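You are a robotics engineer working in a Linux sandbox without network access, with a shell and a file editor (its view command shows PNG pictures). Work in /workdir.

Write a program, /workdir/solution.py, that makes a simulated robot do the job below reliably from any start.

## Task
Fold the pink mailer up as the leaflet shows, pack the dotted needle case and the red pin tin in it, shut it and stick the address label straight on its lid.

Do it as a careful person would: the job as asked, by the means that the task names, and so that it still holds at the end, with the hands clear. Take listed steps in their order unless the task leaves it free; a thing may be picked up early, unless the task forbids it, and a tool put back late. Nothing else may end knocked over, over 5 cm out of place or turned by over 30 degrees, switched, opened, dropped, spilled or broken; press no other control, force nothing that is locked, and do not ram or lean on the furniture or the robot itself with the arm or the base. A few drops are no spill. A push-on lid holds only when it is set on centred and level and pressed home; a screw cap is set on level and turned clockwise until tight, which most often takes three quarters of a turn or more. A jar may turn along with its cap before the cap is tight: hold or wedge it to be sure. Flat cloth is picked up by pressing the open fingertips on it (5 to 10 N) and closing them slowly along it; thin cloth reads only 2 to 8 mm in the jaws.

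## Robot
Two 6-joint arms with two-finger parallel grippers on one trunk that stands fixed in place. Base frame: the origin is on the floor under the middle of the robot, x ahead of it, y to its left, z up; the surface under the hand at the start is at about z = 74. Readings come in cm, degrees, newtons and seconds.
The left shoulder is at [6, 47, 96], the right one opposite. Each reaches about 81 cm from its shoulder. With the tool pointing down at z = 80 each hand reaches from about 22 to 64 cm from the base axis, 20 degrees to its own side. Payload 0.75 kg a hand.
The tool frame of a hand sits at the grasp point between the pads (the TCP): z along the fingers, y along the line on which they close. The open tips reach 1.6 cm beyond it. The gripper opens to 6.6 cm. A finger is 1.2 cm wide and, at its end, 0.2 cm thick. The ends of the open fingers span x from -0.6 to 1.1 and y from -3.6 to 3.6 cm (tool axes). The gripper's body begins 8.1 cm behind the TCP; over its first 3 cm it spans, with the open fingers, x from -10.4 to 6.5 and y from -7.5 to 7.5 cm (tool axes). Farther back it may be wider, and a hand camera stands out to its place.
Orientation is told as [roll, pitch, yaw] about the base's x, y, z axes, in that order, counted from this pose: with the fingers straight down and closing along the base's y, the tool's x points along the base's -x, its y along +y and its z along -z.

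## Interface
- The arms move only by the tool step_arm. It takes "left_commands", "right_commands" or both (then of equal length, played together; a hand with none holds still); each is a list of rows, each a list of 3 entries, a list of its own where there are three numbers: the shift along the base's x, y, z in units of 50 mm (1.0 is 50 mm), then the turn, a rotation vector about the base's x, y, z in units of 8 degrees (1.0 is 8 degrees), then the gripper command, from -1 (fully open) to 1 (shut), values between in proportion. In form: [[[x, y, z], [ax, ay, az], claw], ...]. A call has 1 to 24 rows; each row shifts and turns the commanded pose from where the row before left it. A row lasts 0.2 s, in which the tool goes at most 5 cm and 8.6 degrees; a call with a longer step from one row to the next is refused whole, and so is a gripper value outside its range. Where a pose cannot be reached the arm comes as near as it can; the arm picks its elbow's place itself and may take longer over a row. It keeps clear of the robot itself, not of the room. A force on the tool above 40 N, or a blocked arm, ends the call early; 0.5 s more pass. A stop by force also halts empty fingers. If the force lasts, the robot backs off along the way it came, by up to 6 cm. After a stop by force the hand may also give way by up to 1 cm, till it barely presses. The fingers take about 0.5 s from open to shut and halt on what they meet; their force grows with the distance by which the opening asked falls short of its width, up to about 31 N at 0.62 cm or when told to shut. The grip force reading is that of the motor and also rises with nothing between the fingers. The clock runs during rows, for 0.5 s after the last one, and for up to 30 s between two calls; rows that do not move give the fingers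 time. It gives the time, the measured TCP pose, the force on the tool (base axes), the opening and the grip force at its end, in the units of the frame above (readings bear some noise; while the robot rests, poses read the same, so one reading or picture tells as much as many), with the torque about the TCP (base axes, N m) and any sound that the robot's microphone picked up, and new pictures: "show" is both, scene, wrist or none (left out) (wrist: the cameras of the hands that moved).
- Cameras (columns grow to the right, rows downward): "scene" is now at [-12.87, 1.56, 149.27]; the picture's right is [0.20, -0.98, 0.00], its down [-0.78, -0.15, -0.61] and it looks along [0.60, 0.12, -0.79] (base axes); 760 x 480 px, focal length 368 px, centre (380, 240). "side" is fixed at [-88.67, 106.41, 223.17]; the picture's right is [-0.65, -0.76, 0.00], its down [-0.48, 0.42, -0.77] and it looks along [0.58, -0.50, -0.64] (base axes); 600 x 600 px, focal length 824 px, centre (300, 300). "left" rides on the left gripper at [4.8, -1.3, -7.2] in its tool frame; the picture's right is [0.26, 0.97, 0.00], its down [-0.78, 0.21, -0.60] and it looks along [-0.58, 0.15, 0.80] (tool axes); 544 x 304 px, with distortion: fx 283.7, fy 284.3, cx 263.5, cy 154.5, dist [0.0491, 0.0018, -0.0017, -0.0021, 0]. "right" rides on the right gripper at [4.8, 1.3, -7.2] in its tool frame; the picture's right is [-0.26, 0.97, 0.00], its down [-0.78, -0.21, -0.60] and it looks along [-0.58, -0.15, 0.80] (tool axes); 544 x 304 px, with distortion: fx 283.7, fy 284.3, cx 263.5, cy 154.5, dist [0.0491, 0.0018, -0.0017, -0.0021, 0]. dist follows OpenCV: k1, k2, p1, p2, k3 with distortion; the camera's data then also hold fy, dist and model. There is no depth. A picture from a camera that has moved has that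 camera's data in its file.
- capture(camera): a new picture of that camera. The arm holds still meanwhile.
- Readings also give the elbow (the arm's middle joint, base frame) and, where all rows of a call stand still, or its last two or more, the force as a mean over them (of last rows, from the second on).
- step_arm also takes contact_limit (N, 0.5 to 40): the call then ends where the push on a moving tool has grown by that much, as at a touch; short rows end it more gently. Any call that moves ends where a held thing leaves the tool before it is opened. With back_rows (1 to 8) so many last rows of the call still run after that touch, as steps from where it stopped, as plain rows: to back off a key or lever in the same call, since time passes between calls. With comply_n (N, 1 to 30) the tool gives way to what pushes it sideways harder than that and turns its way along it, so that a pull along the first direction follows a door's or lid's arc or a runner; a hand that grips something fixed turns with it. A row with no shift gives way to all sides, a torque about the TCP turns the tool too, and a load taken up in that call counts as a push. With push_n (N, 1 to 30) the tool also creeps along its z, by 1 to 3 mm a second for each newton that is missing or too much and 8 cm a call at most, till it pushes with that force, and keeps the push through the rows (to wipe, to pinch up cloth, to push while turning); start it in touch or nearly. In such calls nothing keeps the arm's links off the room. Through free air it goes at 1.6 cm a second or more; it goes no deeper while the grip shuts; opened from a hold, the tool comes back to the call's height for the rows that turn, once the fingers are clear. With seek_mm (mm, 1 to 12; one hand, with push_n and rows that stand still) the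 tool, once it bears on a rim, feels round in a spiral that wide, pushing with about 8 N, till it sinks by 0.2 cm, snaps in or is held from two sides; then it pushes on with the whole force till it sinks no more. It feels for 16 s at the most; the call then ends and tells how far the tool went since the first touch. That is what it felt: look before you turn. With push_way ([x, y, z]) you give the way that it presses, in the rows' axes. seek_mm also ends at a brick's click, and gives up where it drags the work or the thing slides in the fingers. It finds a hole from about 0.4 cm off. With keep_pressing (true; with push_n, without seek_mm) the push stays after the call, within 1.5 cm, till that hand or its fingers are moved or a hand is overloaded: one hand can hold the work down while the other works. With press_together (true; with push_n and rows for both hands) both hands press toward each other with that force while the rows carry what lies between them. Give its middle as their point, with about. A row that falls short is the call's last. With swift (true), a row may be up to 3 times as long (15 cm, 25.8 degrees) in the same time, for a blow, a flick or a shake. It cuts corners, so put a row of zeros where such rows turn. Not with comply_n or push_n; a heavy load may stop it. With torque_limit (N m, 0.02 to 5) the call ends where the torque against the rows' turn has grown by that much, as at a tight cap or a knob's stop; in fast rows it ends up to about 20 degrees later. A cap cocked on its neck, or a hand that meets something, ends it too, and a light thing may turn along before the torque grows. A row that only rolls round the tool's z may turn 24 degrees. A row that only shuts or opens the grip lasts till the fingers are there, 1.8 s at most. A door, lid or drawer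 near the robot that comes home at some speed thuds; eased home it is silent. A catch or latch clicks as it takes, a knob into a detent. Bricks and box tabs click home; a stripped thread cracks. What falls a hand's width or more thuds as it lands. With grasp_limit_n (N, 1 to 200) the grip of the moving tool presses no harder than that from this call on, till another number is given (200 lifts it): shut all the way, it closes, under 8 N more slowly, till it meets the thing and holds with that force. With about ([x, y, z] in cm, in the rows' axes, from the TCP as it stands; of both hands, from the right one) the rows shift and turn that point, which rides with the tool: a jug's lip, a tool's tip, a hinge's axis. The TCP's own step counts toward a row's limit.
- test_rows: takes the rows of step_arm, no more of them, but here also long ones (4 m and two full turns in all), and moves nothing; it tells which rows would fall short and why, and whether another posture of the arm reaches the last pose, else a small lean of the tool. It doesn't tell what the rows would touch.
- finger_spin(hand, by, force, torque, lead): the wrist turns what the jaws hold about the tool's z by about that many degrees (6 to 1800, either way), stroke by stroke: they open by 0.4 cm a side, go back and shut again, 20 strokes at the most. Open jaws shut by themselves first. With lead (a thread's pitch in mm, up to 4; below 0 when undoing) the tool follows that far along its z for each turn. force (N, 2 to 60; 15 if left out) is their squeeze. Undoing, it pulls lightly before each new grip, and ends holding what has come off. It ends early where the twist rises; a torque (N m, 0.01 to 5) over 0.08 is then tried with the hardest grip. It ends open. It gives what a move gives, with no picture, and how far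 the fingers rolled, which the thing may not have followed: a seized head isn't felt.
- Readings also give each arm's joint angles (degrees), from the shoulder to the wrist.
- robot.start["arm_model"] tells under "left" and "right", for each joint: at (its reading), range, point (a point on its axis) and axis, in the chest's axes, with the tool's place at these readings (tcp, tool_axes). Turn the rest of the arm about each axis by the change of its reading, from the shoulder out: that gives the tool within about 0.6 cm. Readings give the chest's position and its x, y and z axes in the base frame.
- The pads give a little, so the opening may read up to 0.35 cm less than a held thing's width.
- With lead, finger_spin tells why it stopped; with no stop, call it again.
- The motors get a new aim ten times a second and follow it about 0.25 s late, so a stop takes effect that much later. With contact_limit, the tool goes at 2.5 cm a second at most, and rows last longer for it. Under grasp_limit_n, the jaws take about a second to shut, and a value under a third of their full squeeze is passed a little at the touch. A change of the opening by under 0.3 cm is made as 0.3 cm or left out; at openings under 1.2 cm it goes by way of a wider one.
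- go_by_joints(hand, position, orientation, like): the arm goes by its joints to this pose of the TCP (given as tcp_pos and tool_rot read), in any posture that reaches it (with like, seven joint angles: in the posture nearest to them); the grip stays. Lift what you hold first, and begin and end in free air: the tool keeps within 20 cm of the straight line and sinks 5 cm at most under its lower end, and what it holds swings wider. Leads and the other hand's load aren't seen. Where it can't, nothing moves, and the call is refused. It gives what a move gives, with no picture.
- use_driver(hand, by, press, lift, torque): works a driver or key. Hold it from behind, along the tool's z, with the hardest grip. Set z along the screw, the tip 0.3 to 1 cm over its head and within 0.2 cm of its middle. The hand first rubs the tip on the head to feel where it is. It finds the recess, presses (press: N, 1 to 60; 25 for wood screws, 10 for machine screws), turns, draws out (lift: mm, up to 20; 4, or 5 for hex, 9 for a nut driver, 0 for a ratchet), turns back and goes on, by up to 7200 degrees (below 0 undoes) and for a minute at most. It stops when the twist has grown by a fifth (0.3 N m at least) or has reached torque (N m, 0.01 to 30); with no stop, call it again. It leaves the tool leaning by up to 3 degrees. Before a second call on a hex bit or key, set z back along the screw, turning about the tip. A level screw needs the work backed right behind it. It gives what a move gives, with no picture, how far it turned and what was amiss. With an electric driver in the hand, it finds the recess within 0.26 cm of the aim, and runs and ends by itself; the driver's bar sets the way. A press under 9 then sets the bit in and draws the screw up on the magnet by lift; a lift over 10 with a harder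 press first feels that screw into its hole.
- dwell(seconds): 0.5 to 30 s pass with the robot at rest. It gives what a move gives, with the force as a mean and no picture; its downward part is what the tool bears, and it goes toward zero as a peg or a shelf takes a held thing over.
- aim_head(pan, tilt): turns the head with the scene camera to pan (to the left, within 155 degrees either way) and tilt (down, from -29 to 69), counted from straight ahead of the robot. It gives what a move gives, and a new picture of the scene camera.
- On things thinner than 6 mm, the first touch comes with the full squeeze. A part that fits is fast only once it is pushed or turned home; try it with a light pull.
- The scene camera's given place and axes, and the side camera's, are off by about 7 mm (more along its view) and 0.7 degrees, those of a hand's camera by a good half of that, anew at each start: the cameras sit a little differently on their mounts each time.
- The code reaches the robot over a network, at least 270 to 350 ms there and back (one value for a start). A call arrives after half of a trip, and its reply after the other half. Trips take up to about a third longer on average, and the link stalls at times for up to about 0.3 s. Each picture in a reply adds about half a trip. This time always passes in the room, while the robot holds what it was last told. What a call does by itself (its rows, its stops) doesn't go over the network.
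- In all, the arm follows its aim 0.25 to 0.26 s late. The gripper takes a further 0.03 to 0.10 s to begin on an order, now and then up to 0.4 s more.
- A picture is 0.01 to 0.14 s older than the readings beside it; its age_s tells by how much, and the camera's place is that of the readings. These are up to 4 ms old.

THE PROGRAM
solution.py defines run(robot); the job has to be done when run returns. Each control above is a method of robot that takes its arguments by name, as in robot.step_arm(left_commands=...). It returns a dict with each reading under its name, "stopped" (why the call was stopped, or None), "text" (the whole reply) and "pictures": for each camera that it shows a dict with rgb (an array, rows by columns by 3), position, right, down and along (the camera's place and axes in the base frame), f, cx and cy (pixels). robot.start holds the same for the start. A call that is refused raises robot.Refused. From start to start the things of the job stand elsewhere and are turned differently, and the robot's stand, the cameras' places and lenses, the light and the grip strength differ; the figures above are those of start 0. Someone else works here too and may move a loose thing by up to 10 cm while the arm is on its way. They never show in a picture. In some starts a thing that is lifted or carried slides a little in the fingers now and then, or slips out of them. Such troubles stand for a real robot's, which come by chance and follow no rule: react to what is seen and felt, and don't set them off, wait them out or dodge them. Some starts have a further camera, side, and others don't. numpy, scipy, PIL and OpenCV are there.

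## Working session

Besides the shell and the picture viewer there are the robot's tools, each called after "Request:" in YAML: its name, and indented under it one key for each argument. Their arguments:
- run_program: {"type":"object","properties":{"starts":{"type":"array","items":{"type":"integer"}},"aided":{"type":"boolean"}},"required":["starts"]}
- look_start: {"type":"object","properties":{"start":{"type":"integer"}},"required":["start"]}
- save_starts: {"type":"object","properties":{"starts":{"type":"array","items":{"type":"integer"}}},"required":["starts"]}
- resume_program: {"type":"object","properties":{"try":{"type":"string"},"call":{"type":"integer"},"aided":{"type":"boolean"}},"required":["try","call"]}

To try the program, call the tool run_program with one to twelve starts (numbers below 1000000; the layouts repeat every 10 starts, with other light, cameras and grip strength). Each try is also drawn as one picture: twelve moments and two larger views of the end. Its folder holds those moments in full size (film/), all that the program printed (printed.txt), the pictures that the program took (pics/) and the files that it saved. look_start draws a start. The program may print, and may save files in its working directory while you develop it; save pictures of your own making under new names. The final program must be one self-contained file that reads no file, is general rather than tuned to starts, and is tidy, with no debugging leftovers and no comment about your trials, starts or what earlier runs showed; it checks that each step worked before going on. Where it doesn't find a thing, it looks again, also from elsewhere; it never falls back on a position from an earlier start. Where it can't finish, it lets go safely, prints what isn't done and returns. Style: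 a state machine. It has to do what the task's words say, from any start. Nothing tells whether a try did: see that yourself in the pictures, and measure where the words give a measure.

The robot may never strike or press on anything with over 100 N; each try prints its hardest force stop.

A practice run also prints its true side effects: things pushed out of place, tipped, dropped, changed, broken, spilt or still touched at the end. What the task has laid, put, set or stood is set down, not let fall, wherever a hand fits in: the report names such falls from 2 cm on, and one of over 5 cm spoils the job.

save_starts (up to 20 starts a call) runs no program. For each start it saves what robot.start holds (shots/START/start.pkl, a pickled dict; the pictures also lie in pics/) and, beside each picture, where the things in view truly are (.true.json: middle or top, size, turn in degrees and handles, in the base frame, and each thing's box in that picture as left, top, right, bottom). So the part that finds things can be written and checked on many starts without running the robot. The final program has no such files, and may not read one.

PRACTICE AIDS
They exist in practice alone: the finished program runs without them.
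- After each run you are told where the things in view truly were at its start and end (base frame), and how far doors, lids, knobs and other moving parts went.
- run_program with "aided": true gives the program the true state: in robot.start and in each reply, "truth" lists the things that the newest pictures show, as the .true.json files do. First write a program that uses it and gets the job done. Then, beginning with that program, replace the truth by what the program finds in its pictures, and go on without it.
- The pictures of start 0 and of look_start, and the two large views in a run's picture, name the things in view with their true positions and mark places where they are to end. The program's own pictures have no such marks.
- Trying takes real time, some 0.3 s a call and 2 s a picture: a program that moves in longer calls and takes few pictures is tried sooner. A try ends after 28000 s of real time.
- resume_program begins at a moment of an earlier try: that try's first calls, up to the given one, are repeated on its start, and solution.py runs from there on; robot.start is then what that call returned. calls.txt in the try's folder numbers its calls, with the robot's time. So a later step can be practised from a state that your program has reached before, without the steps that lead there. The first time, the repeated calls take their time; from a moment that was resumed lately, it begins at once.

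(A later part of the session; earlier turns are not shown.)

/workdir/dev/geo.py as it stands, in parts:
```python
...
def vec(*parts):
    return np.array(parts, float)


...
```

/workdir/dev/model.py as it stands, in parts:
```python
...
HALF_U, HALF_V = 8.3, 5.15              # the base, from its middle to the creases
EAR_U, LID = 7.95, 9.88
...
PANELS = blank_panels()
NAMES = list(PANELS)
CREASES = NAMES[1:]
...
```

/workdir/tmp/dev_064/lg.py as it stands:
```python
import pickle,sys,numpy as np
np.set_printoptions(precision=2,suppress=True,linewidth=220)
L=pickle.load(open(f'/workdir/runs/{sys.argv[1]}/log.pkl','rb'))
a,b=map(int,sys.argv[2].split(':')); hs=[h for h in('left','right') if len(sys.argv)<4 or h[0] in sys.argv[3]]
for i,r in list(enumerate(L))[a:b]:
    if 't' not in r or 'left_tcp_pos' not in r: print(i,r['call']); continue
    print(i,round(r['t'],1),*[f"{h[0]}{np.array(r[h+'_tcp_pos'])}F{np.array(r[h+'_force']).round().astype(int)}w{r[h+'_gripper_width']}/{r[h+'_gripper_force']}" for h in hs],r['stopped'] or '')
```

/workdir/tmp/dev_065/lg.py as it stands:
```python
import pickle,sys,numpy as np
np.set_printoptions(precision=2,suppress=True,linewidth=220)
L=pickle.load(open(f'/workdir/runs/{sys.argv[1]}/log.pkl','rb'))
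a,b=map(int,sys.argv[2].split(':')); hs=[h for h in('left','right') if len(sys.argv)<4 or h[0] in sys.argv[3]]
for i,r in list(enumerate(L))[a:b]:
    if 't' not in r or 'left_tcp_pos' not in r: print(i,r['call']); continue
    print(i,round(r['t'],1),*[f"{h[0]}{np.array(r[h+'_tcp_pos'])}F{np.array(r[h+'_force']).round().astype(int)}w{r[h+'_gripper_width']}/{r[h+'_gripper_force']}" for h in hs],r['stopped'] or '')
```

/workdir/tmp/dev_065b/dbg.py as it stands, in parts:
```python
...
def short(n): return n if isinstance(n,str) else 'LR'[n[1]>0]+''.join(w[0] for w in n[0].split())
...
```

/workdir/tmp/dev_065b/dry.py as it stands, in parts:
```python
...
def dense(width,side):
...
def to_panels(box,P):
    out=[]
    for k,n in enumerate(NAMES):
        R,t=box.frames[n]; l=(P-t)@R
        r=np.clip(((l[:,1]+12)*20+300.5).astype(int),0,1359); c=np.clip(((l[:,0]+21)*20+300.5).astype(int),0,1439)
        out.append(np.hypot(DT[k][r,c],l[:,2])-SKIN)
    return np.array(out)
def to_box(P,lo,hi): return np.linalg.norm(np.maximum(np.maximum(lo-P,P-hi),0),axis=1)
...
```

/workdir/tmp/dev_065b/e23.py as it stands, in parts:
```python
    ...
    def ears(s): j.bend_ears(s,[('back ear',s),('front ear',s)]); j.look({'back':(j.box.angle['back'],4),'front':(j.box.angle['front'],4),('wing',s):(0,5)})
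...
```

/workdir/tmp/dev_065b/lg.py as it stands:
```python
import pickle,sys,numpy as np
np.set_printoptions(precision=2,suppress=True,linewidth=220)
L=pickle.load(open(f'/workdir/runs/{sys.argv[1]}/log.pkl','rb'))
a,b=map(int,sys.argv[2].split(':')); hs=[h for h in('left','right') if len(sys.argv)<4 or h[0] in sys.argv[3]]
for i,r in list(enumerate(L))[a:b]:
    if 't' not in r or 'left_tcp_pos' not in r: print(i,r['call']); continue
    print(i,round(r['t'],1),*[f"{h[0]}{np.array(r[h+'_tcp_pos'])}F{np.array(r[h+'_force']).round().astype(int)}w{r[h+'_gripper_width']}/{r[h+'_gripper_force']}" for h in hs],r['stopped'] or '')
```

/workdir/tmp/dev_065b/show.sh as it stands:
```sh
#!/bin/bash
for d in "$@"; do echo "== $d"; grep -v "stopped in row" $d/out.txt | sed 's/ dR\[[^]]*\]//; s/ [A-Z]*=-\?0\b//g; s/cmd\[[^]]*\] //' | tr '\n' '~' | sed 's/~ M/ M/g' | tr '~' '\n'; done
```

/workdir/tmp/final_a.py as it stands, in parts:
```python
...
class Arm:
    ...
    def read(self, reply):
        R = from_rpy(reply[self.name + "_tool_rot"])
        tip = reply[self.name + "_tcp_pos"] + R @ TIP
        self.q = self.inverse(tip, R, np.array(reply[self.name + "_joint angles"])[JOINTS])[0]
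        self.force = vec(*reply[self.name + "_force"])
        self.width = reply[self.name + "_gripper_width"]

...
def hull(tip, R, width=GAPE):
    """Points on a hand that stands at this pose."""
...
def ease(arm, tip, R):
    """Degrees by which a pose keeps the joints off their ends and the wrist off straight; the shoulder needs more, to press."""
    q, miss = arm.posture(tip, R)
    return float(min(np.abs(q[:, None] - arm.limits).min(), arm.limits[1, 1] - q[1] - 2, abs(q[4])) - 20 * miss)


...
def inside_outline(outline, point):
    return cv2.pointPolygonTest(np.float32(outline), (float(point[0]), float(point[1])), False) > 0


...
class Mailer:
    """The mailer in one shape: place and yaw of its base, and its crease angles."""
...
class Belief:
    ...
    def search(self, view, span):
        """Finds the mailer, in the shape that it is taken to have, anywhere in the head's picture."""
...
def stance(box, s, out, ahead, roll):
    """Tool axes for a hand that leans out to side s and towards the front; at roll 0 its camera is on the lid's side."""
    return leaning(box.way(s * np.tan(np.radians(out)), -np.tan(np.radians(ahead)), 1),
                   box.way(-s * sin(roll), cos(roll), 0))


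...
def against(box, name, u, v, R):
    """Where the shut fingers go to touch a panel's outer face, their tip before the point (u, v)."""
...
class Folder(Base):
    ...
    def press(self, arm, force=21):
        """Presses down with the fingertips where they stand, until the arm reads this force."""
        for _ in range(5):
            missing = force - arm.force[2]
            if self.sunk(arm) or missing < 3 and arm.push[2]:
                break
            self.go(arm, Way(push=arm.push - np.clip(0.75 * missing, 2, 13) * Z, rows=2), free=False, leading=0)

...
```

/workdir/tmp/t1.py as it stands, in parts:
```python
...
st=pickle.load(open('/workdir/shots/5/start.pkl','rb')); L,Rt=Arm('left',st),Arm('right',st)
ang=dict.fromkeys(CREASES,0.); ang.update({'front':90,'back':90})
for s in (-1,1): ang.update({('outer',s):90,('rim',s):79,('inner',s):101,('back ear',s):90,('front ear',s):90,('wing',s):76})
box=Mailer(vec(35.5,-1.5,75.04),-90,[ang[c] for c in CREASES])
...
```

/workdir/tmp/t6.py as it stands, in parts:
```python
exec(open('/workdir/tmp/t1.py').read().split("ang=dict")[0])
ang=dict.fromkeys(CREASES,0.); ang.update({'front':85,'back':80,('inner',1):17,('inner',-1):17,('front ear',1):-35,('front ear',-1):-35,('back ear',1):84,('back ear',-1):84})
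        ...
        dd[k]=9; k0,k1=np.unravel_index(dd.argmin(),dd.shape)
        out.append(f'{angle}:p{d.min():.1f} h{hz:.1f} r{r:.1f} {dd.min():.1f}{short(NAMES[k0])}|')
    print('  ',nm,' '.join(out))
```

```bash
cd /workdir; cat > tmp/t7.py <<'E'
exec(open('/workdir/tmp/t1.py').read().split("ang=dict")[0])
ang=dict.fromkeys(CREASES,0.); ang.update({'front':85,'back':80,('inner',1):17,('inner',-1):17,('front ear',1):-35,('front ear',-1):-35,('back ear',1):84,('back ear',-1):84})
blocks=[(vec(-30,-70,70),vec(18,70,83.3))]
def contact(box,name,u,v,R):
    axes = box.frames[name][0]
    fingers = np.array([(x, y * (0.2 + 0.25 * back), -back) for back in np.arange(0, 6, 0.1) for y in (-1, 1)
                        for x in np.linspace(-0.6 - 0.42 * back, 0.6 + 0.15 * back, 15)]) @ R.T @ axes
    z,x,y= max((z,x,y) for x, y, z in fingers if inside_outline(PANELS[name][3], (u + x, v + y)))
    return abs(u+x)-EAR_U,abs(v+y)-HALF_V
s=-1; ear=('front ear',s); arm=L
for angle in (-10,5,20,35,50):
  print('angle',angle)
  for st_ in ((28,-14,-75),(35,-10,-58),(38,-4,-60),(38,0,-60),(38,4,-60),(40,-4,-45),(40,0,-45),(40,-4,-30),(40,0,-30),(40,-4,-80),(40,0,-80),(40,4,-80)):
    out=[]
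    for x,yaw in ((35.5,-90),(34.5,-85),(34,-79)):
        box=Mailer(vec(x,1,75.04),yaw,[ang[c] for c in CREASES])
        bent=box.bent({ear:angle}); R=stance(box,s,*st_)
        radius = np.interp(angle, (30, 85, 135), (3.9, 3.2, 4.0)); height = np.interp(angle, (10, 85, 150), (1.3, 1.8, 1.1))
        tip=against(bent,ear,(EAR_U+radius)*s,-(HALF_V+height),R)
        H=hull(tip,R,0); d=to_box(H,*blocks[0]); out.append(f'p{d.min():.1f} e{ease(arm,tip,R):.0f}')
    r,h=contact(bent,ear,(EAR_U+radius)*s,-(HALF_V+height),R)
    p,K=dense(0,-s); P=tip+p@R.T; dd=to_panels(bent,P); dd[NAMES.index(ear)]=9; k0,k1=np.unravel_index(dd.argmin(),dd.shape)
    print('  ',st_,f'r{r:.1f} h{h:.1f}',*out,f'{dd.min():.1f}{short(NAMES[k0])}')
E
python3 tmp/t7.py; python3 - <<'E'
import re,glob
for f in sorted(glob.glob('/workdir/runs/066_start*/out.txt')):
    t=open(f).read(); m=re.search(r'## fold the left ears.*?\n   press.*?\| (.*)',t,re.S); m2=re.search(r'## fold the right ears.*?\n   press.*?\| (.*)',t,re.S)
    print(f[-15:-8],m[1].split('\n')[0],'||',m2[1].split('\n')[0])
E
```

```text
angle -10
   (28, -14, -75) r4.7 h3.6 p5.0 e36 p2.4 e31 p0.8 e26 2.2Lo
   (35, -10, -58) r4.7 h3.5 p3.6 e25 p1.2 e22 p0.7 e19 1.7Lo
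   (38, -4, -60) r4.7 h1.9 p3.0 e9 p0.4 e3 p0.0 e22 1.4Lo
   (38, 0, -60) r4.7 h2.1 p2.6 e1 p0.0 e23 p0.0 e-27 1.4Lo
   (38, 4, -60) r4.7 h1.9 p2.2 e-5 p0.0 e21 p0.0 e-45 1.4Lo
   (40, -4, -45) r4.7 h2.3 p3.6 e3 p0.9 e10 p0.0 e-55 1.6Lo
   (40, 0, -45) r4.7 h2.3 p3.3 e10 p0.4 e18 p0.0 e-68 1.6Lo
   (40, -4, -30) r4.7 h2.8 p3.4 e18 p1.8 e24 p0.0 e25 1.8Lo
   (40, 0, -30) r4.7 h2.8 p2.9 e25 p1.3 e26 p0.0 e23 1.6Lo
   (40, -4, -80) r4.6 h3.7 p3.3 e28 p1.1 e21 p0.0 e14 1.6Lo
   (40, 0, -80) r4.7 h3.4 p2.8 e19 p0.8 e12 p0.0 e3 1.4Lo
   (40, 4, -80) r4.7 h3.4 p2.2 e10 p0.5 e1 p0.0 e-18 1.3Lo
angle 5
   (28, -14, -75) r4.6 h3.7 p6.4 e38 p3.7 e33 p1.5 e27 1.1Lo
   (35, -10, -58) r4.7 h3.5 p5.2 e27 p2.6 e24 p0.9 e21 0.8Lo
   (38, -4, -60) r4.7 h1.6 p4.4 e11 p1.7 e5 p0.0 e22 0.8Lo
   (38, 0, -60) r4.7 h1.8 p3.9 e3 p1.3 e24 p0.0 e20 0.8Lo
   (38, 4, -60) r4.7 h1.6 p3.4 e-11 p0.9 e22 p0.0 e-41 0.8Lo
   (40, -4, -45) r4.7 h1.9 p5.0 e0 p2.2 e7 p0.0 e15 0.8Lo
   (40, 0, -45) r4.7 h1.9 p4.6 e8 p1.7 e15 p0.0 e23 0.8Lo
   (40, -4, -30) r4.7 h2.3 p4.4 e15 p3.1 e22 p0.4 e25 0.8Lo
   (40, 0, -30) r4.7 h2.3 p3.7 e22 p2.7 e26 p0.0 e24 0.8Lo
   (40, -4, -80) r4.7 h3.6 p4.6 e30 p2.4 e24 p0.0 e16 0.8Lo
   (40, 0, -80) r4.7 h3.6 p4.0 e22 p1.8 e14 p0.0 e5 0.8Lo
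   (40, 4, -80) r4.7 h3.4 p3.4 e13 p1.1 e4 p0.0 e-12 0.8Lo
angle 20
   (28, -14, -75) r3.9 h4.1 p7.6 e38 p4.9 e34 p2.6 e29 0.9Lo
   (35, -10, -58) r4.7 h3.5 p6.5 e29 p3.9 e27 p1.8 e24 0.9Lo
   (38, -4, -60) r4.7 h1.4 p5.7 e14 p3.0 e9 p0.7 e2 0.9Lo
   (38, 0, -60) r4.7 h1.5 p5.2 e7 p2.6 e0 p0.2 e20 0.9Lo
   (38, 4, -60) r4.7 h1.5 p4.7 e-4 p2.1 e22 p0.0 e-33 0.9Lo
   (40, -4, -45) r4.7 h1.7 p6.4 e-7 p3.6 e3 p0.9 e11 0.9Lo
   (40, 0, -45) r4.7 h1.7 p6.0 e4 p3.0 e11 p0.3 e20 0.9Lo
   (40, -4, -30) r4.7 h2.0 p5.3 e12 p3.8 e18 p1.7 e25 1.0Lo
   (40, 0, -30) r4.7 h2.0 p4.5 e18 p3.2 e26 p1.2 e23 1.0Lo
   (40, -4, -80) r4.2 h3.8 p5.7 e32 p3.5 e27 p0.9 e19 0.9Lo
   (40, 0, -80) r4.2 h3.9 p5.2 e25 p2.9 e18 p0.6 e9 0.9Lo
   (40, 4, -80) r4.1 h3.9 p4.6 e16 p2.3 e8 p0.3 e22 0.9Lo
angle 35
   (28, -14, -75) r4.1 h4.0 p8.6 e37 p6.0 e35 p3.6 e30 1.1Lo
   (35, -10, -58) r4.6 h3.6 p7.7 e32 p5.1 e30 p2.9 e26 1.1Lo
   (38, -4, -60) r4.3 h1.2 p6.8 e18 p4.2 e13 p1.9 e6 1.1Lo
   (38, 0, -60) r4.4 h1.2 p6.3 e11 p3.7 e4 p1.4 e20 1.1Lo
   (38, 4, -60) r4.4 h1.2 p5.8 e2 p3.2 e21 p0.9 e-25 1.1Lo
   (40, -4, -45) r4.7 h1.7 p7.5 e-13 p4.7 e-1 p2.0 e7 1.1Lo
   (40, 0, -45) r4.3 h1.3 p7.0 e0 p4.1 e7 p1.5 e16 1.1Lo
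   (40, -4, -30) r4.7 h2.0 p6.1 e9 p4.7 e14 p2.9 e22 1.2Lo
   (40, 0, -30) r4.2 h1.4 p5.3 e15 p4.0 e22 p2.3 e23 1.2Lo
   (40, -4, -80) r4.3 h3.8 p6.8 e33 p4.6 e29 p2.1 e23 1.1Lo
   (40, 0, -80) r4.2 h3.9 p6.2 e28 p3.9 e22 p1.6 e13 1.1Lo
   (40, 4, -80) r3.5 h1.9 p5.6 e20 p3.3 e11 p1.3 e1 1.1Lo
angle 50
   (28, -14, -75) r4.2 h4.0 p9.5 e36 p7.0 e37 p4.7 e31 1.2Lw
   (35, -10, -58) r3.8 h4.1 p8.4 e34 p5.9 e32 p3.7 e26 1.3Lo
   (38, -4, -60) r3.2 h2.0 p7.4 e20 p4.9 e16 p2.6 e10 1.3Lo
   (38, 0, -60) r3.2 h2.0 p6.9 e14 p4.4 e8 p2.1 e-0 1.3Lo
   (38, 4, -60) r3.2 h1.9 p6.5 e6 p3.9 e21 p1.7 e17 1.3Lo
   (40, -4, -45) r4.2 h1.4 p8.3 e-6 p5.5 e-9 p3.0 e3 1.3Lo
   (40, 0, -45) r4.2 h1.4 p7.7 e-7 p5.0 e4 p2.4 e12 1.3Lo
   (40, -4, -30) r4.1 h1.4 p6.8 e6 p5.3 e11 p3.8 e18 1.3Lo
   (40, 0, -30) r4.2 h1.5 p5.9 e11 p4.6 e18 p3.2 e22 1.4Lo
   (40, -4, -80) r3.4 h2.0 p7.6 e33 p5.4 e29 p3.0 e24 1.2Lo
   (40, 0, -80) r3.4 h2.0 p6.9 e30 p4.6 e25 p2.4 e16 1.2Lo
   (40, 4, -80) r3.4 h2.0 p6.2 e23 p3.9 e15 p2.0 e4 1.2Lo
start68 M[36.7, -5.5, 75.0]-88/0 BW=84 FW=87 LBE=-2 RFE=-28 || M[35.5, -4.1, 75.0]-91/0 BW=76 FW=83 LBE=86 LFE=84
start69 M[37.5, 2.7, 75.0]-90/0 BW=85 FW=83 LBE=3 RBE=-6 RFE=-13 || M[37.5, 4.1, 75.0]-90/0 BW=77 FW=80 LBE=85 LFE=83 RBE=-6
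start70 M[34.2, 3.4, 75.0]-99/0 BW=84 FW=89 RBE=-5 RFE=-37 || M[34.2, 3.4, 75.0]-99/0 BW=78 FW=86 LBE=84 LFE=82 RBE=-5
start71 M[36.4, 0.4, 75.0]-90/0 BW=84 FW=87 RBE=-6 RFE=-28 || M[36.5, 0.4, 75.0]-90/0 BW=77 FW=84 LBE=86 LFE=83 RBE=-6
start72 M[36.7, 5.5, 75.0]-90/0 BW=85 FW=89 RBE=-8 RFE=-34 || M[36.7, 5.4, 75.0]-90/0 BW=78 FW=86 LBE=86 LFE=82 RBE=-8
start73 M[34.1, 4.7, 75.0]-99/0 BW=85 FW=85 LBE=5 RBE=-8 RFE=-18 || M[34.1, 4.7, 75.0]-99/0 BW=78 FW=82 LBE=84 LFE=82 RBE=-8
start74 M[34.5, 0.1, 75.0]-96/0 BW=87 FW=89 LBE=2 RBE=-12 RFE=-36 || M[34.6, 0.1, 75.0]-96/0 BW=81 FW=86 LBE=84 LFE=81 RBE=-12
start75 M[36.2, -0.2, 75.0]-95/0 BW=87 FW=86 LIW=23 RBE=-15 RFE=-27 ROW=6 || M[36.2, -0.2, 75.0]-95/0 BW=81 FW=83 LBE=84 LFE=81 RBE=-15 ROW=6
start76 M[34.7, -0.7, 75.0]-95/0 BW=84 FW=83 LBE=2 RBE=-6 RFE=-11 || M[34.7, -0.7, 75.0]-95/0 BW=78 FW=79 LBE=83 LFE=82 RBE=-6
start77 M[34.9, 2.2, 75.0]-97/0 BW=85 FW=87 LBE=3 RBE=-7 RFE=-28 || M[35.0, 2.2, 75.0]-97/0 BW=78 FW=84 LBE=85 LFE=84 RBE=-7
start78 M[37.2, -6.1, 75.0]-85/0 BW=85 FW=87 LBE=-5 RBE=-6 RFE=-29 || M[37.3, -6.0, 75.0]-85/0 BW=78 FW=84 LBE=85 LFE=82 RBE=-6
start79 M[38.4, 3.9, 75.0]-89/0 BW=86 FW=84 LBE=2 RBE=-10 RFE=-12 || M[37.5, 3.9, 75.0]-90/0 BW=78 FW=81 LBE=85 LFE=82 RBE=-9
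```

```bash
cd /workdir; for s in $(seq 68 79); do echo -n "$s "; grep -h "inspect label\|pinched\|in hand\|  label " runs/066_start$s/out.txt | sed 's/np.float64//g; s/array//g; s/  */ /g' | awk -F'|' '{printf "%s", $1; if (NR==1||/pinched/) {split($2,a,"uvz"); printf "T%s", a[1]}; printf "; "}'; echo; done | cut -c1-330; python3 dev/lg.py 066_start76 334:346 r; for r in 064 065; do grep -h pinched runs/${r}_start*/out.txt | cut -d'|' -f1 | tr '\n' ';'; echo; done; grep -n "BITE" tmp/dev_065b/pack.py
```

```text
68  inspect label (([ 42.61, -36.52, 82.2 ]), (0.7), (0.03), (1.0)) T [42.0, -37.0, 82.4] ;  pinched 0.0 [-10.1 -2.3 18.7] T [42.2, -37.0, 83.0] ;  in hand (([2.48, 0.15, 0.92]), (-3.8), (0.1), (1.0)) ;  label (([36.44, -4.09, 80.2 ]), (2.8), (0.02), (1.0)) [2.5 1.18 5.21] ; 
69  inspect label (([ 47.16, -27.77, 82.26]), (-1.6), (0.03), (1.0)) T [47.1, -28.0, 82.4] ;  pinched 0.0 [-5.8 -1.9 11.8] T [47.2, -28.0, 83.0] ;  in hand (([ 1.94, -0.07, 0.12]), (-1.2), (0.03), (1.0)) ;  label (([36.03, -4.14, 80.63]), (2.7), (0.03), (1.0)) [2.55 0.5 5.52] ; 
70  inspect label (([ 40.89, -28.72, 82.17]), (-0.8), (0.03), (1.0)) T [40.9, -29.2, 82.4] ;  pinched 0.0 [-4.2 -1. 12.3] T [41.1, -29.2, 83.0] ;  in hand (([ 2.2 , -0.25, -0.17]), (-0.4), (0.02), (1.0)) ;  label (([35.81, -3.98, 80.39]), (-0.5), (0.02), (1.0)) [2.38 0.07 5.35] ; 
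71  inspect label (([ 44.91, -31.62, 82.25]), (3.8), (0.02), (1.0)) T [44.7, -31.7, 82.4] ;  pinched 0.01 [-4.1 -1.1 9.2] T [44.8, -31.6, 83.0] ;  in hand (([ 2.04, 0.04, -0.03]), (-0.8), (0.02), (1.0)) ;  label (([36.37, -4.22, 80.32]), (2.2), (0.03), (1.0)) [2.32 0.34 5.32] ; 
72  inspect label (([ 36.37, -27.47, 82.2 ]), (-2.8), (0.02), (1.0)) T [36.2, -26.9, 82.4] ;  pinched 0.0 [-1.5 -1.7 4.7] T [36.4, -26.9, 83.0] ;  in hand (([ 1.71, -0.31, -0.13]), (-0.5), (0.02), (1.0)) ;  label (([35.18, -4.32, 80.05]), (-1.3), (0.03), (1.0)) [ 2.39 -0.06 5.11] ; 
73  inspect label (([ 37.02, -27.04, 82.5 ]), (1.2), (0.03), (1.0)) T [37.0, -27.0, 82.4] ;  pinched 0.0 [-1.8 -1.3 8.3] T [37.1, -27.0, 83.0] ;  in hand (([ 2.11, 0.03, -0.34]), (-0.5), (0.02), (1.0)) ;  label (([35.27, -4.19, 79.96]), (-1.3), (0.02), (1.0)) [ 2.38 -0.03 4.91] ; 
74  inspect label (([ 36.71, -32.14, 82.18]), (-3.1), (0.02), (1.0)) T [37.0, -32.4, 82.4] ;  pinched 0.0 [-5.5 -3.8 11. ] T [37.1, -32.4, 83.0] ;  in hand (([ 1.88, -0.45, 0.09]), (-1.0), (0.01), (1.0)) ;  label (([36.3 , -3.79, 80.13]), (0.4), (0.03), (1.0)) [2.55 0.14 5.1 ] ; 
75  inspect label (([ 47.1 , -37.79, 82.66]), (0.3), (0.03), (1.0)) T [47.2, -38.0, 82.4] ;  pinched 0.01 [-5.5 -0.9 9.3] T [47.3, -38.0, 83.0] ;  in hand (([ 2.27, -0.13, -0.03]), (-0.6), (0.02), (1.0)) ;  label (([36.04, -2.38, 80.57]), (-0.1), (0.02), (1.0)) [2.39 0.32 5.24] ; 
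76  inspect label (([ 37.03, -32.83, 82.21]), (-1.0), (0.03), (1.0)) T [36.6, -32.8, 82.4] ;  inspect label (([ 37.07, -32.8 , 82.18]), (-1.1), (0.03), (1.0)) ;  pinched 0.02 [-9.5 -4.4 17.1] T [36.8, -32.8, 83.0] ;  in hand (([ 1.76, -0.58, 0.01]), (-0.3), (0.02), (1.0)) ;  label (([35.36, -3.23, 80.43]), (-6.1), (0.03), (1.0))
77  inspect label (([ 41.19, -32.96, 82.07]), (-1.0), (0.02), (1.0)) T [40.9, -32.7, 82.4] ;  pinched 0.01 [-3.6 0.5 11. ] T [41.0, -32.7, 83.0] ;  in hand (([ 1.87, -0.2 , -0.04]), (-0.9), (0.02), (1.0)) ;  label (([35.93, -4.28, 80.16]), (-2.1), (0.02), (1.0)) [2.42 0.2 5.2 ] ; 
78  inspect label (([ 42.28, -36.55, 82.64]), (0.5), (0.02), (1.0)) T [41.9, -37.0, 82.4] ;  pinched 0.0 [-1.9 -1.1 8. ] T [42.1, -37.0, 83.0] ;  in hand (([2.31, 0.24, 0.08]), (-0.4), (0.03), (1.0)) ;  label (([36.26, -3.85, 80.57]), (1.7), (0.02), (1.0)) [2.43 0.52 5.43] ; 
79  inspect label (([ 47.13, -27.96, 82.47]), (-1.4), (0.02), (1.0)) T [47.1, -28.0, 82.4] ;  pinched 0.01 [-3. -1.1 6.7] T [47.3, -28.0, 83.1] ;  in hand (([1.96, 0.03, 0.07]), (-1.1), (0.03), (1.0)) ;  label (([36.64, -3.66, 80.46]), (1.6), (0.02), (1.0)) [2.47 0.41 5.32] ; 
334 1025.5 r[ 33.57 -36.01  91.71]F[0 0 1]w6.58/0.1 
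335 1029.8 r[ 33.82 -32.96  89.55]F[ 1 -1  0]w6.58/0.1 
336 1031.8 r[ 32.13 -32.67  83.97]F[0 0 0]w3.59/0.0 
337 1035.4 r[ 34.09 -32.45  83.8 ]F[-1  1  3]w0.0/32.9 stopped in row 10 (right hand): the force on the tool passed its limit at 40 N (the readings are from after the stop); the commanded pose is now the measured one
338 1037.8 r[ 34.09 -32.45  83.81]F[0 0 1]w0.0/33.3 
339 1040.7 r[ 34.12 -37.44  88.17]F[ 1  1 -2]w1.5/0.1 
340 1045.7 r[ 31.7  -17.7   86.35]F[-1 -1  1]w6.6/0.0 
341 1052.7 r[ 26.87 -37.95  98.78]F[2 1 0]w6.6/0.0 
342 1054.0 r[ 26.86 -37.95  98.78]F[1 1 0]w6.6/0.0 
343 1058.4 r[ 33.56 -35.93  91.21]F[0 1 1]w6.6/0.0 
344 1062.7 r[ 33.9  -32.98  89.11]F[0 0 1]w6.6/0.0 
345 1064.8 r[ 32.07 -32.61  84.  ]F[1 0 1]w3.6/0.0 
  pinched 0.0 [-9.  -3.2 16.5] ;  pinched 0.0 [-8.  -6.1 17.1] ;  pinched 0.0 [-7.2 -5.2 12.4] ;  pinched 0.02 [-4.3 -2.4 13.7] ;  pinched 0.0 [-7.7 -2.2 15.1] ;  pinched 0.0 [-0.3  0.7  9.3] ;
  pinched 0.0 [-5.3 -4.6 10.2] ;  pinched 0.02 [-7.7 -5.7 16.1] ;  pinched 0.02 [-5.9 -1.9 14.5] ;  pinched 0.04 [-10.1  -2.8  15.5] ;  pinched 0.0 [-3.6 -1.9 11.8] ;  pinched 0.01 [-9.7 -3.5 15.8] ;  pinched 0.0 [-6.7 -2.4 16.2] ;  pinched 0.03 [-5.5 -1.3 12.8] ;  pinched 0.0 [-6.3 -3.3 13.7] ;
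5:LABEL_U, LABEL_V, BITE = 2.3, 15.55, 1.2                        # the label's place on the lid; how much of it is pinched
141:        tip = label.place - (3.75 - BITE) * along
147:            tip = seen.place - (3.75 - BITE) * along
158:        seen = spot("label", view.within(tip, axes), 0, 0.3, (3.75 - BITE) * X, 3)
166:        far, R, reach = middle + 3.75 * box.v, self.label_stance(box.v, 30), 7.5 - BITE
```

```bash
cd /workdir; awk '/^## fetch the label/{f=1} f' runs/066_start68/out.txt | sed 's/np.float64//g; s/array//g' | cut -c1-220; ls runs/066_start68/pics | tail -14; cat dev/mont.py | head -20; cat dev/things.py
```

```text
## fetch the label n 380 t 1201
  find label (([ 42.3 , -36.29,  82.34]), (0.0), (0.05), (1.0)) | [42.0, -37.0, 82.4] uvz[34.78  7.41  7.5 ] yaw1/0 M[35.2, -2.1, 75.0]-91
  inspect label (([ 42.61, -36.52,  82.2 ]), (0.7), (0.03), (1.0)) | [42.0, -37.0, 82.4] uvz[34.78  7.41  7.5 ] yaw1/0 M[35.2, -2.1, 75.0]-91
  pinched 0.0 [-10.1  -2.3  18.7] | [42.2, -37.0, 83.0] uvz[34.77  7.61  8.1 ] yaw1/0 M[35.2, -2.1, 75.0]-91
## stick the label on n 387 t 1230
  in hand (([2.48, 0.15, 0.92]), (-3.8), (0.1), (1.0)) | [36.7, -4.3, 82.2] uvz[2.17 1.54 7.3 ] yaw0/23 M[35.2, -2.1, 75.0]-91
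  chord [2.38 4.84 5.24] [ 0.36 -5.66  2.72] [0.   0.   4.65] | [36.7, -4.3, 82.2] uvz[2.17 1.54 7.3 ] yaw0/23 M[35.2, -2.1, 75.0]-91
  laid [ 2.66 -1.44  5.79] [ -6.6 -12.1  21.4] | [36.2, -4.5, 81.0] uvz[2.38 1.04 6.1 ] yaw4/4 M[35.2, -2.1, 75.0]-91
   press [ 0.  0. -2.] [-4.4 14.  29. ] | [36.3, -4.5, 80.9] uvz[2.36 1.08 6.  ] yaw5/3 M[35.3, -2.1, 75.0]-92
   ! 393 right hand out of reach, approached as far as the arm can: row 1 (row 1: the arm would meet the robot's body; short by 0.7 cm and 1.0 degrees)
   ! 394 right hand out of reach, approached as far as the arm can: row 1 (row 1: the arm would meet the robot's body; short by 1.3 cm and 2.0 degrees)
   ! 395 right hand out of reach, approached as far as the arm can: row 1 (row 1: the arm would meet the robot's body; short by 1.4 cm and 1.0 degrees)
   ! 396 right hand out of reach, approached as far as the arm can: row 1 (row 1: the arm would meet the robot's body; short by 1.4 cm and 1.0 degrees)
   ! 397 right hand out of reach, approached as far as the arm can: row 1 (row 1: the arm would meet the robot's body; short by 1.3 cm and 1.0 degrees)
   ! 398 right hand out of reach, approached as far as the arm can: row 1 (row 1: the arm would meet the robot's body; short by 1.4 cm and 1.0 degrees)
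   ! 399 right hand out of reach, approached as far as the arm can: row 1 (row 1: the arm would meet the robot's body; short by 1.3 cm and 1.0 degrees)
  let go | [36.2, -4.6, 80.9] uvz[2.47 0.89 6.  ] yaw5/3 M[35.4, -2.1, 75.0]-92
## smooth the label n 401 t 1262
   press [  0.     0.   -10.65] [ -8.  -11.1  22.6] | [36.3, -4.7, 80.8] uvz[2.47 0.99 5.9 ] yaw5/3 M[35.4, -2.2, 75.0]-92
  stroked [ 2.02 -3.27  5.45] [ 4.4 -2.1  3.9] | [36.3, -4.6, 80.5] uvz[2.37 0.88 5.6 ] yaw5/3 M[35.5, -2.2, 75.0]-92
  stroked [ 0.13 -2.31  5.52] [ 5.3 -1.   5.1] | [36.4, -4.6, 80.5] uvz[2.37 0.98 5.6 ] yaw5/3 M[35.5, -2.2, 75.0]-92
  stroked [ 4.1  -2.47  5.56] [ 4.9 -0.5  5.4] | [36.5, -4.5, 80.5] uvz[2.37 0.98 5.6 ] yaw5/3 M[35.6, -2.1, 75.0]-92
  label (([36.44, -4.09, 80.2 ]), (2.8), (0.02), (1.0)) [2.5  1.18 5.21] | [36.4, -4.5, 80.5] uvz[2.35 1.02 5.6 ] yaw5/2 M[35.5, -2.1, 75.0]-93
  guess 0.97 | [36.4, -4.5, 80.5] uvz[2.35 1.02 5.6 ] yaw5/2 M[35.5, -2.1, 75.0]-93
look 0.97 | M[35.5, -2.1, 75.0]-93/0 LFE=89 LIW=89 LLW=91 LOW=90 LWT=90 RBE=89 RFE=89 RIW=90 RLW=92 ROW=90 RWT=90
     n 413 t 1302 [35.57 -1.67 74.99] -92.0 {'front': 92, 'back': 92, 'lid': 114, 'tuck': 43, 'Ro': 90, 'Rr': 76, 'Ri': 101, 'Rfe': 90, 'Rbe': 90, 'Rw': 90, 'Lo': 90, 'Lr': 76, 'Li': 101, 'Lfe': 90, 'Lbe': 90, 'Lw': 90}
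END None {'place the mailer': 2, 'lift the flaps': 2, 'fold the left ears': 3} 1312
real 3058
440_right.json
440_right.png
446_left.json
446_left.png
446_right.json
446_right.png
469_left.json
469_left.png
469_right.json
469_right.png
471_left.json
471_left.png
471_right.json
471_right.png
import sys,glob,os
from PIL import Image, ImageDraw
# usage: mont.py cols gamma [crop=l,t,r,b] [scale=s] files...
cols=int(sys.argv[1]); g=float(sys.argv[2]); crop=None; sc=1; fs=[]
for a in sys.argv[3:]:
    if a.startswith('crop='): crop=tuple(map(int,a[5:].split(',')))
    elif a.startswith('scale='): sc=float(a[6:])
    else: fs.append((a,crop,sc))
ims=[]
for f,crop,sc in fs:
    im=Image.open(f).convert('RGB')
    if crop: im=im.crop(crop)
    if 'left' in f or 'right' in f: im=im.rotate(180)
    im=im.resize((int(im.width*sc),int(im.height*sc)),Image.LANCZOS).point(lambda v:int(255*(v/255)**g))
    ImageDraw.Draw(im).text((2,2),f.replace('runs/','').replace('pics/','').replace('.png',''),fill='yellow'); ims.append(im)
w=max(i.width for i in ims);h=max(i.height for i in ims)
W=Image.new('RGB',(w*cols,h*((len(ims)+cols-1)//cols)))
for i,im in enumerate(ims): W.paste(im,(w*(i%cols),h*(i//cols)))
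W.save('tmp/a.png'); print(W.size)

# ------------------------------------------------------------ loose things

FEEDER = 7.5                            # height of the label above the board, cm
COMPASS = np.array([(cos(a), sin(a)) for a in range(0, 360, 10)])


def oblong(length, width, z):
    return [(x * length / 2, y * width / 2, z) for x in (-1, 1) for y in (-1, 1)]


# name: (corners about the middle of its underside, length, width)
THINGS = {"needle case": (np.array(oblong(7.9, 5.1, 0.1) + oblong(7.9, 5.1, 0.8) + oblong(7.3, 4.5, 1.45)), 8.0, 5.2),
          "pin tin": (np.array([(*2.5 * way, z) for way in COMPASS for z in (0, 1.6)]), 5.0, 5.0),
          "label": (np.array(oblong(7.5, 4.9, 0) + oblong(7.2, 5.7, 0) + oblong(6.4, 6.0, 0)), 7.5, 6.0)}


def masks(name, view):
    """Where a picture has the colour of this thing, by stricter and laxer measures."""
    r, g, b = cv2.GaussianBlur(np.float32(view.rgb), (0, 0), 0.7).transpose(2, 0, 1)
    if name == "label":
        grey = np.minimum(np.minimum(r, g), b)
        return [np.uint8((grey > level * np.percentile(grey, 98)) & (r < 1.12 * g + 8)) for level in (0.45, 0.6, 0.72, 0.84)]
    found = ([(b > k * r + 10) & (b > 1.08 * g + 5) for k in (1.2, 1.5)] if name == "needle case" else
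             [(r > k * g + 8) & (r > 0.9 * k * b + 8) for k in (1.3, 2.0, 2.6)])
    return [cv2.morphologyEx(np.uint8(mask), cv2.MORPH_CLOSE, np.ones((9, 9) if view.arm else (3, 3))) for mask in found]


def trimmed(outline, mask):
    """An outline without its thin offshoots."""
    size = int(0.085 * np.sqrt(cv2.contourArea(outline))) * 2 + 1
    core = cv2.morphologyEx(cv2.fillPoly(np.zeros_like(mask), [outline], 1), cv2.MORPH_OPEN,
                            cv2.getStructuringElement(cv2.MORPH_ELLIPSE, (size, size)))
    return np.concatenate(cv2.findContours(core, cv2.RETR_EXTERNAL, cv2.CHAIN_APPROX_NONE)[0] or [outline])


def patches(name, view, framed):
    """The outlines of the patches that may be this thing; `framed` ones have something dark round them."""
    grey, coloured = view.rgb.min(2), masks(name, view)
    for mask in coloured:
        outlines, tree = cv2.findContours(mask, cv2.RETR_CCOMP, cv2.CHAIN_APPROX_NONE)
        for k, outline in enumerate(outlines):
            if tree[0, k, 3] < 0 and cv2.contourArea(outline) > (500 if view.arm else 100):
                if name == "label":
                    outline = trimmed(outline, mask)
                inside = cv2.fillPoly(np.zeros_like(mask), [cv2.convexHull(outline)], 1)
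                ring = cv2.dilate(inside, np.ones((9, 9))) > inside
                if name == "label":
                    likely = not framed or np.median(grey[ring]) < 0.55 * np.median(grey[inside > 0])
                else:
                    likely = coloured[-1][inside > 0].mean() > 0.05
                if likely:
                    yield outline[:, 0].astype(float)


class Thing:
    """A loose thing as a picture shows it: the middle of its underside, and the way of its long side."""

    def __init__(self, name, view, outline, level, doubt):
        self.name, (corners, length, width) = name, THINGS[name]
        self.radius = length / 2
        reach = outline @ COMPASS.T
        free = ndimage.minimum_filter(view.clear, 7)[tuple(np.int32(outline[reach.argmax(0)]).T[::-1])] > 0
        middle, sides, yaw = cv2.minAreaRect(np.float32(view.on_plane(outline, level + corners[:, 2].mean())[:, :2]))
        self.whole, self.misfit, self.place, self.yaw = free.mean(), np.inf, vec(*middle, level), yaw
        if free.sum() < 8 or not 0.5 * width < max(sides) < 1.8 * length:
            return

        def misses(pose):
            pixels = view.project(corners @ turn(Z * pose[3]).T + pose[:3])
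            return np.r_[((pixels @ COMPASS.T).max(0) - reach.max(0) - pose[4])[free], (pose[2] - level) / doubt, 2 * pose[4] - 1]

        bounds = [-np.inf] * 4 + [-1], [np.inf] * 4 + [2]
        best = min((least_squares(misses, (*middle, level, yaw + twist, 0.5), loss="soft_l1", bounds=bounds)
                    for twist in (0, 90)), key=lambda fit: fit.cost)
        self.place, self.yaw = best.x[:3], (best.x[3] + 90) % 180 - 90
        self.misfit = np.abs(best.fun).mean() * np.linalg.norm(self.place - view.place) / view.focal[0]

    @property
    def along(self):
        return vec(cos(self.yaw), sin(self.yaw), 0)


def spot(name, view, level, doubt=0.1, near=None, within=14.0):
    """The thing of this name in a picture, standing at about this height, or None."""
    def likely(place):
        return 15 < place[0] < 80 and abs(place[1]) < 60 if near is None else np.linalg.norm(place - near) < within

    found = [Thing(name, view, outline, level, doubt) for outline in patches(name, view, name == "label" and within > 5)]
    return min((thing for thing in found if thing.misfit < (0.2 if view.arm else 0.45) and likely(thing.place)),
               key=lambda thing: thing.misfit + 0.2 * (1 - thing.whole), default=None)
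```

```bash
cd /workdir; ls runs/066_start68/pics | grep png | tail -9; ls runs/066_start70/pics | grep png | tail -9; for s in $(seq 68 79); do echo "$s $(grep -h '  in hand' runs/066_start$s/out.txt | cut -d'|' -f2 | cut -c1-60) $(grep -h '  chord\|  laid' runs/066_start$s/out.txt | cut -d'|' -f1 | tr '\n' ' ') $(grep -c 'meet the robot' runs/066_start$s/out.txt)"; done; python3 dev/mont.py 2 1 runs/066_start68/pics/446_left.png runs/066_start68/pics/446_right.png runs/066_start68/pics/469_left.png $(ls runs/066_start70/pics/*_left.png | tail -3 | head -1)
```

```text
437_right.png
439_scene.png
440_right.png
446_left.png
446_right.png
469_left.png
469_right.png
471_left.png
471_right.png
391_right.png
393_scene.png
394_right.png
400_left.png
400_right.png
416_left.png
416_right.png
418_left.png
418_right.png
68  [36.7, -4.3, 82.2] uvz[2.17 1.54 7.3 ] yaw0/23 M[35.2, -2.1   chord [2.38 4.84 5.24] [ 0.36 -5.66  2.72] [0.   0.   4.65]    laid [ 2.66 -1.44  5.79] [ -6.6 -12.1  21.4]   7
69  [36.2, -4.1, 84.4] uvz[2.31 0.56 9.5 ] yaw1/35 M[35.6, -1.8   chord [2.49 3.5  7.4 ] [-0.03 -4.79  3.07] [0.   0.   1.41]    laid [ 2.48 -1.59  6.22] [ 0.2 -1.2  0.6]   0
70  [36.6, -4.4, 84.0] uvz[2.59 0.55 9.1 ] yaw0/35 M[36.1, -1.8   chord [2.63 3.58 6.77] [-0.24 -4.83  3.48] [0.   0.   0.85]    laid [ 2.26 -1.93  6.11] [-0.1 -2.4  1.3]   0
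71  [36.6, -4.4, 84.1] uvz[2.41 0.56 9.2 ] yaw0/34 M[36.0, -2.0   chord [2.55 3.55 7.08] [ 0.07 -4.8   3.25] [0.   0.   1.32]    laid [ 2.4  -1.71  6.25] [ 0.5 -2.5  1.1]   0
72  [35.0, -4.0, 84.0] uvz[2.8 0.1 9.1] yaw0/35 M[34.9, -1.2, 7   chord [2.8  3.02 6.98] [-0.3  -4.44  3.17] [0.   0.   0.47]    laid [ 2.06 -1.5   6.23] [-0.4 -2.9  0.9]   0
73  [35.5, -4.2, 83.4] uvz[2.4  0.14 8.5 ] yaw0/35 M[35.4, -1.8   chord [2.44 3.15 6.18] [ 0.04 -4.66  3.56] [0.   0.   0.68]    laid [ 2.45 -1.84  5.85] [-1.5 -4.8  5.3]   0
74  [36.8, -4.1, 84.1] uvz[2.6 0.3 9.2] yaw0/34 M[36.5, -1.5, 7   chord [2.82 3.39 7.08] [-0.41 -4.73  3.07] [0.   0.   1.12]    laid [ 2.15 -1.65  6.12] [ 0.3 -3.3  1.2]   0
75  [36.4, -2.7, 84.3] uvz[2.59 0.55 9.4 ] yaw0/35 M[35.9, -0.1   chord [2.68 3.67 6.96] [-0.11 -5.    3.36] [0.   0.   1.33]    laid [ 2.3  -1.95  6.18] [-0.5 -2.7  1. ]   0
76  [34.8, -3.5, 84.0] uvz[2.99 0.21 9.1 ] yaw0/35 M[34.9, -0.5   chord [3.26 3.31 7.05] [-0.57 -4.58  3.07] [0.   0.   0.72]    laid [ 1.92 -1.47  6.13] [-0.7 -2.3  0.4]   0
77  [35.9, -4.2, 84.1] uvz[2.69 0.34 9.2 ] yaw0/35 M[35.7, -1.5   chord [2.89 3.33 6.99] [-0.17 -4.62  3.21] [0.   0.   1.36]    laid [ 2.2  -1.57  6.2 ] [-1.1 -1.5  1.8]   0
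78  [36.4, -4.3, 84.1] uvz[2.4 0.7 9.2] yaw0/34 M[35.7, -1.9, 7   chord [2.34 3.85 6.97] [ 0.26 -5.07  3.32] [0.   0.   1.23]    laid [ 2.64 -1.91  6.26] [-1.2 -2.5  1.1]   0
79  [36.8, -3.6, 84.5] uvz[2.3 0.6 9.6] yaw0/35 M[36.2, -1.3, 7   chord [2.42 3.48 7.45] [ 0.07 -4.78  3.12] [0.   0.   1.55]    laid [ 2.54 -1.65  6.18] [-0.5 -2.4  1.1]   0
(1088, 608)
```

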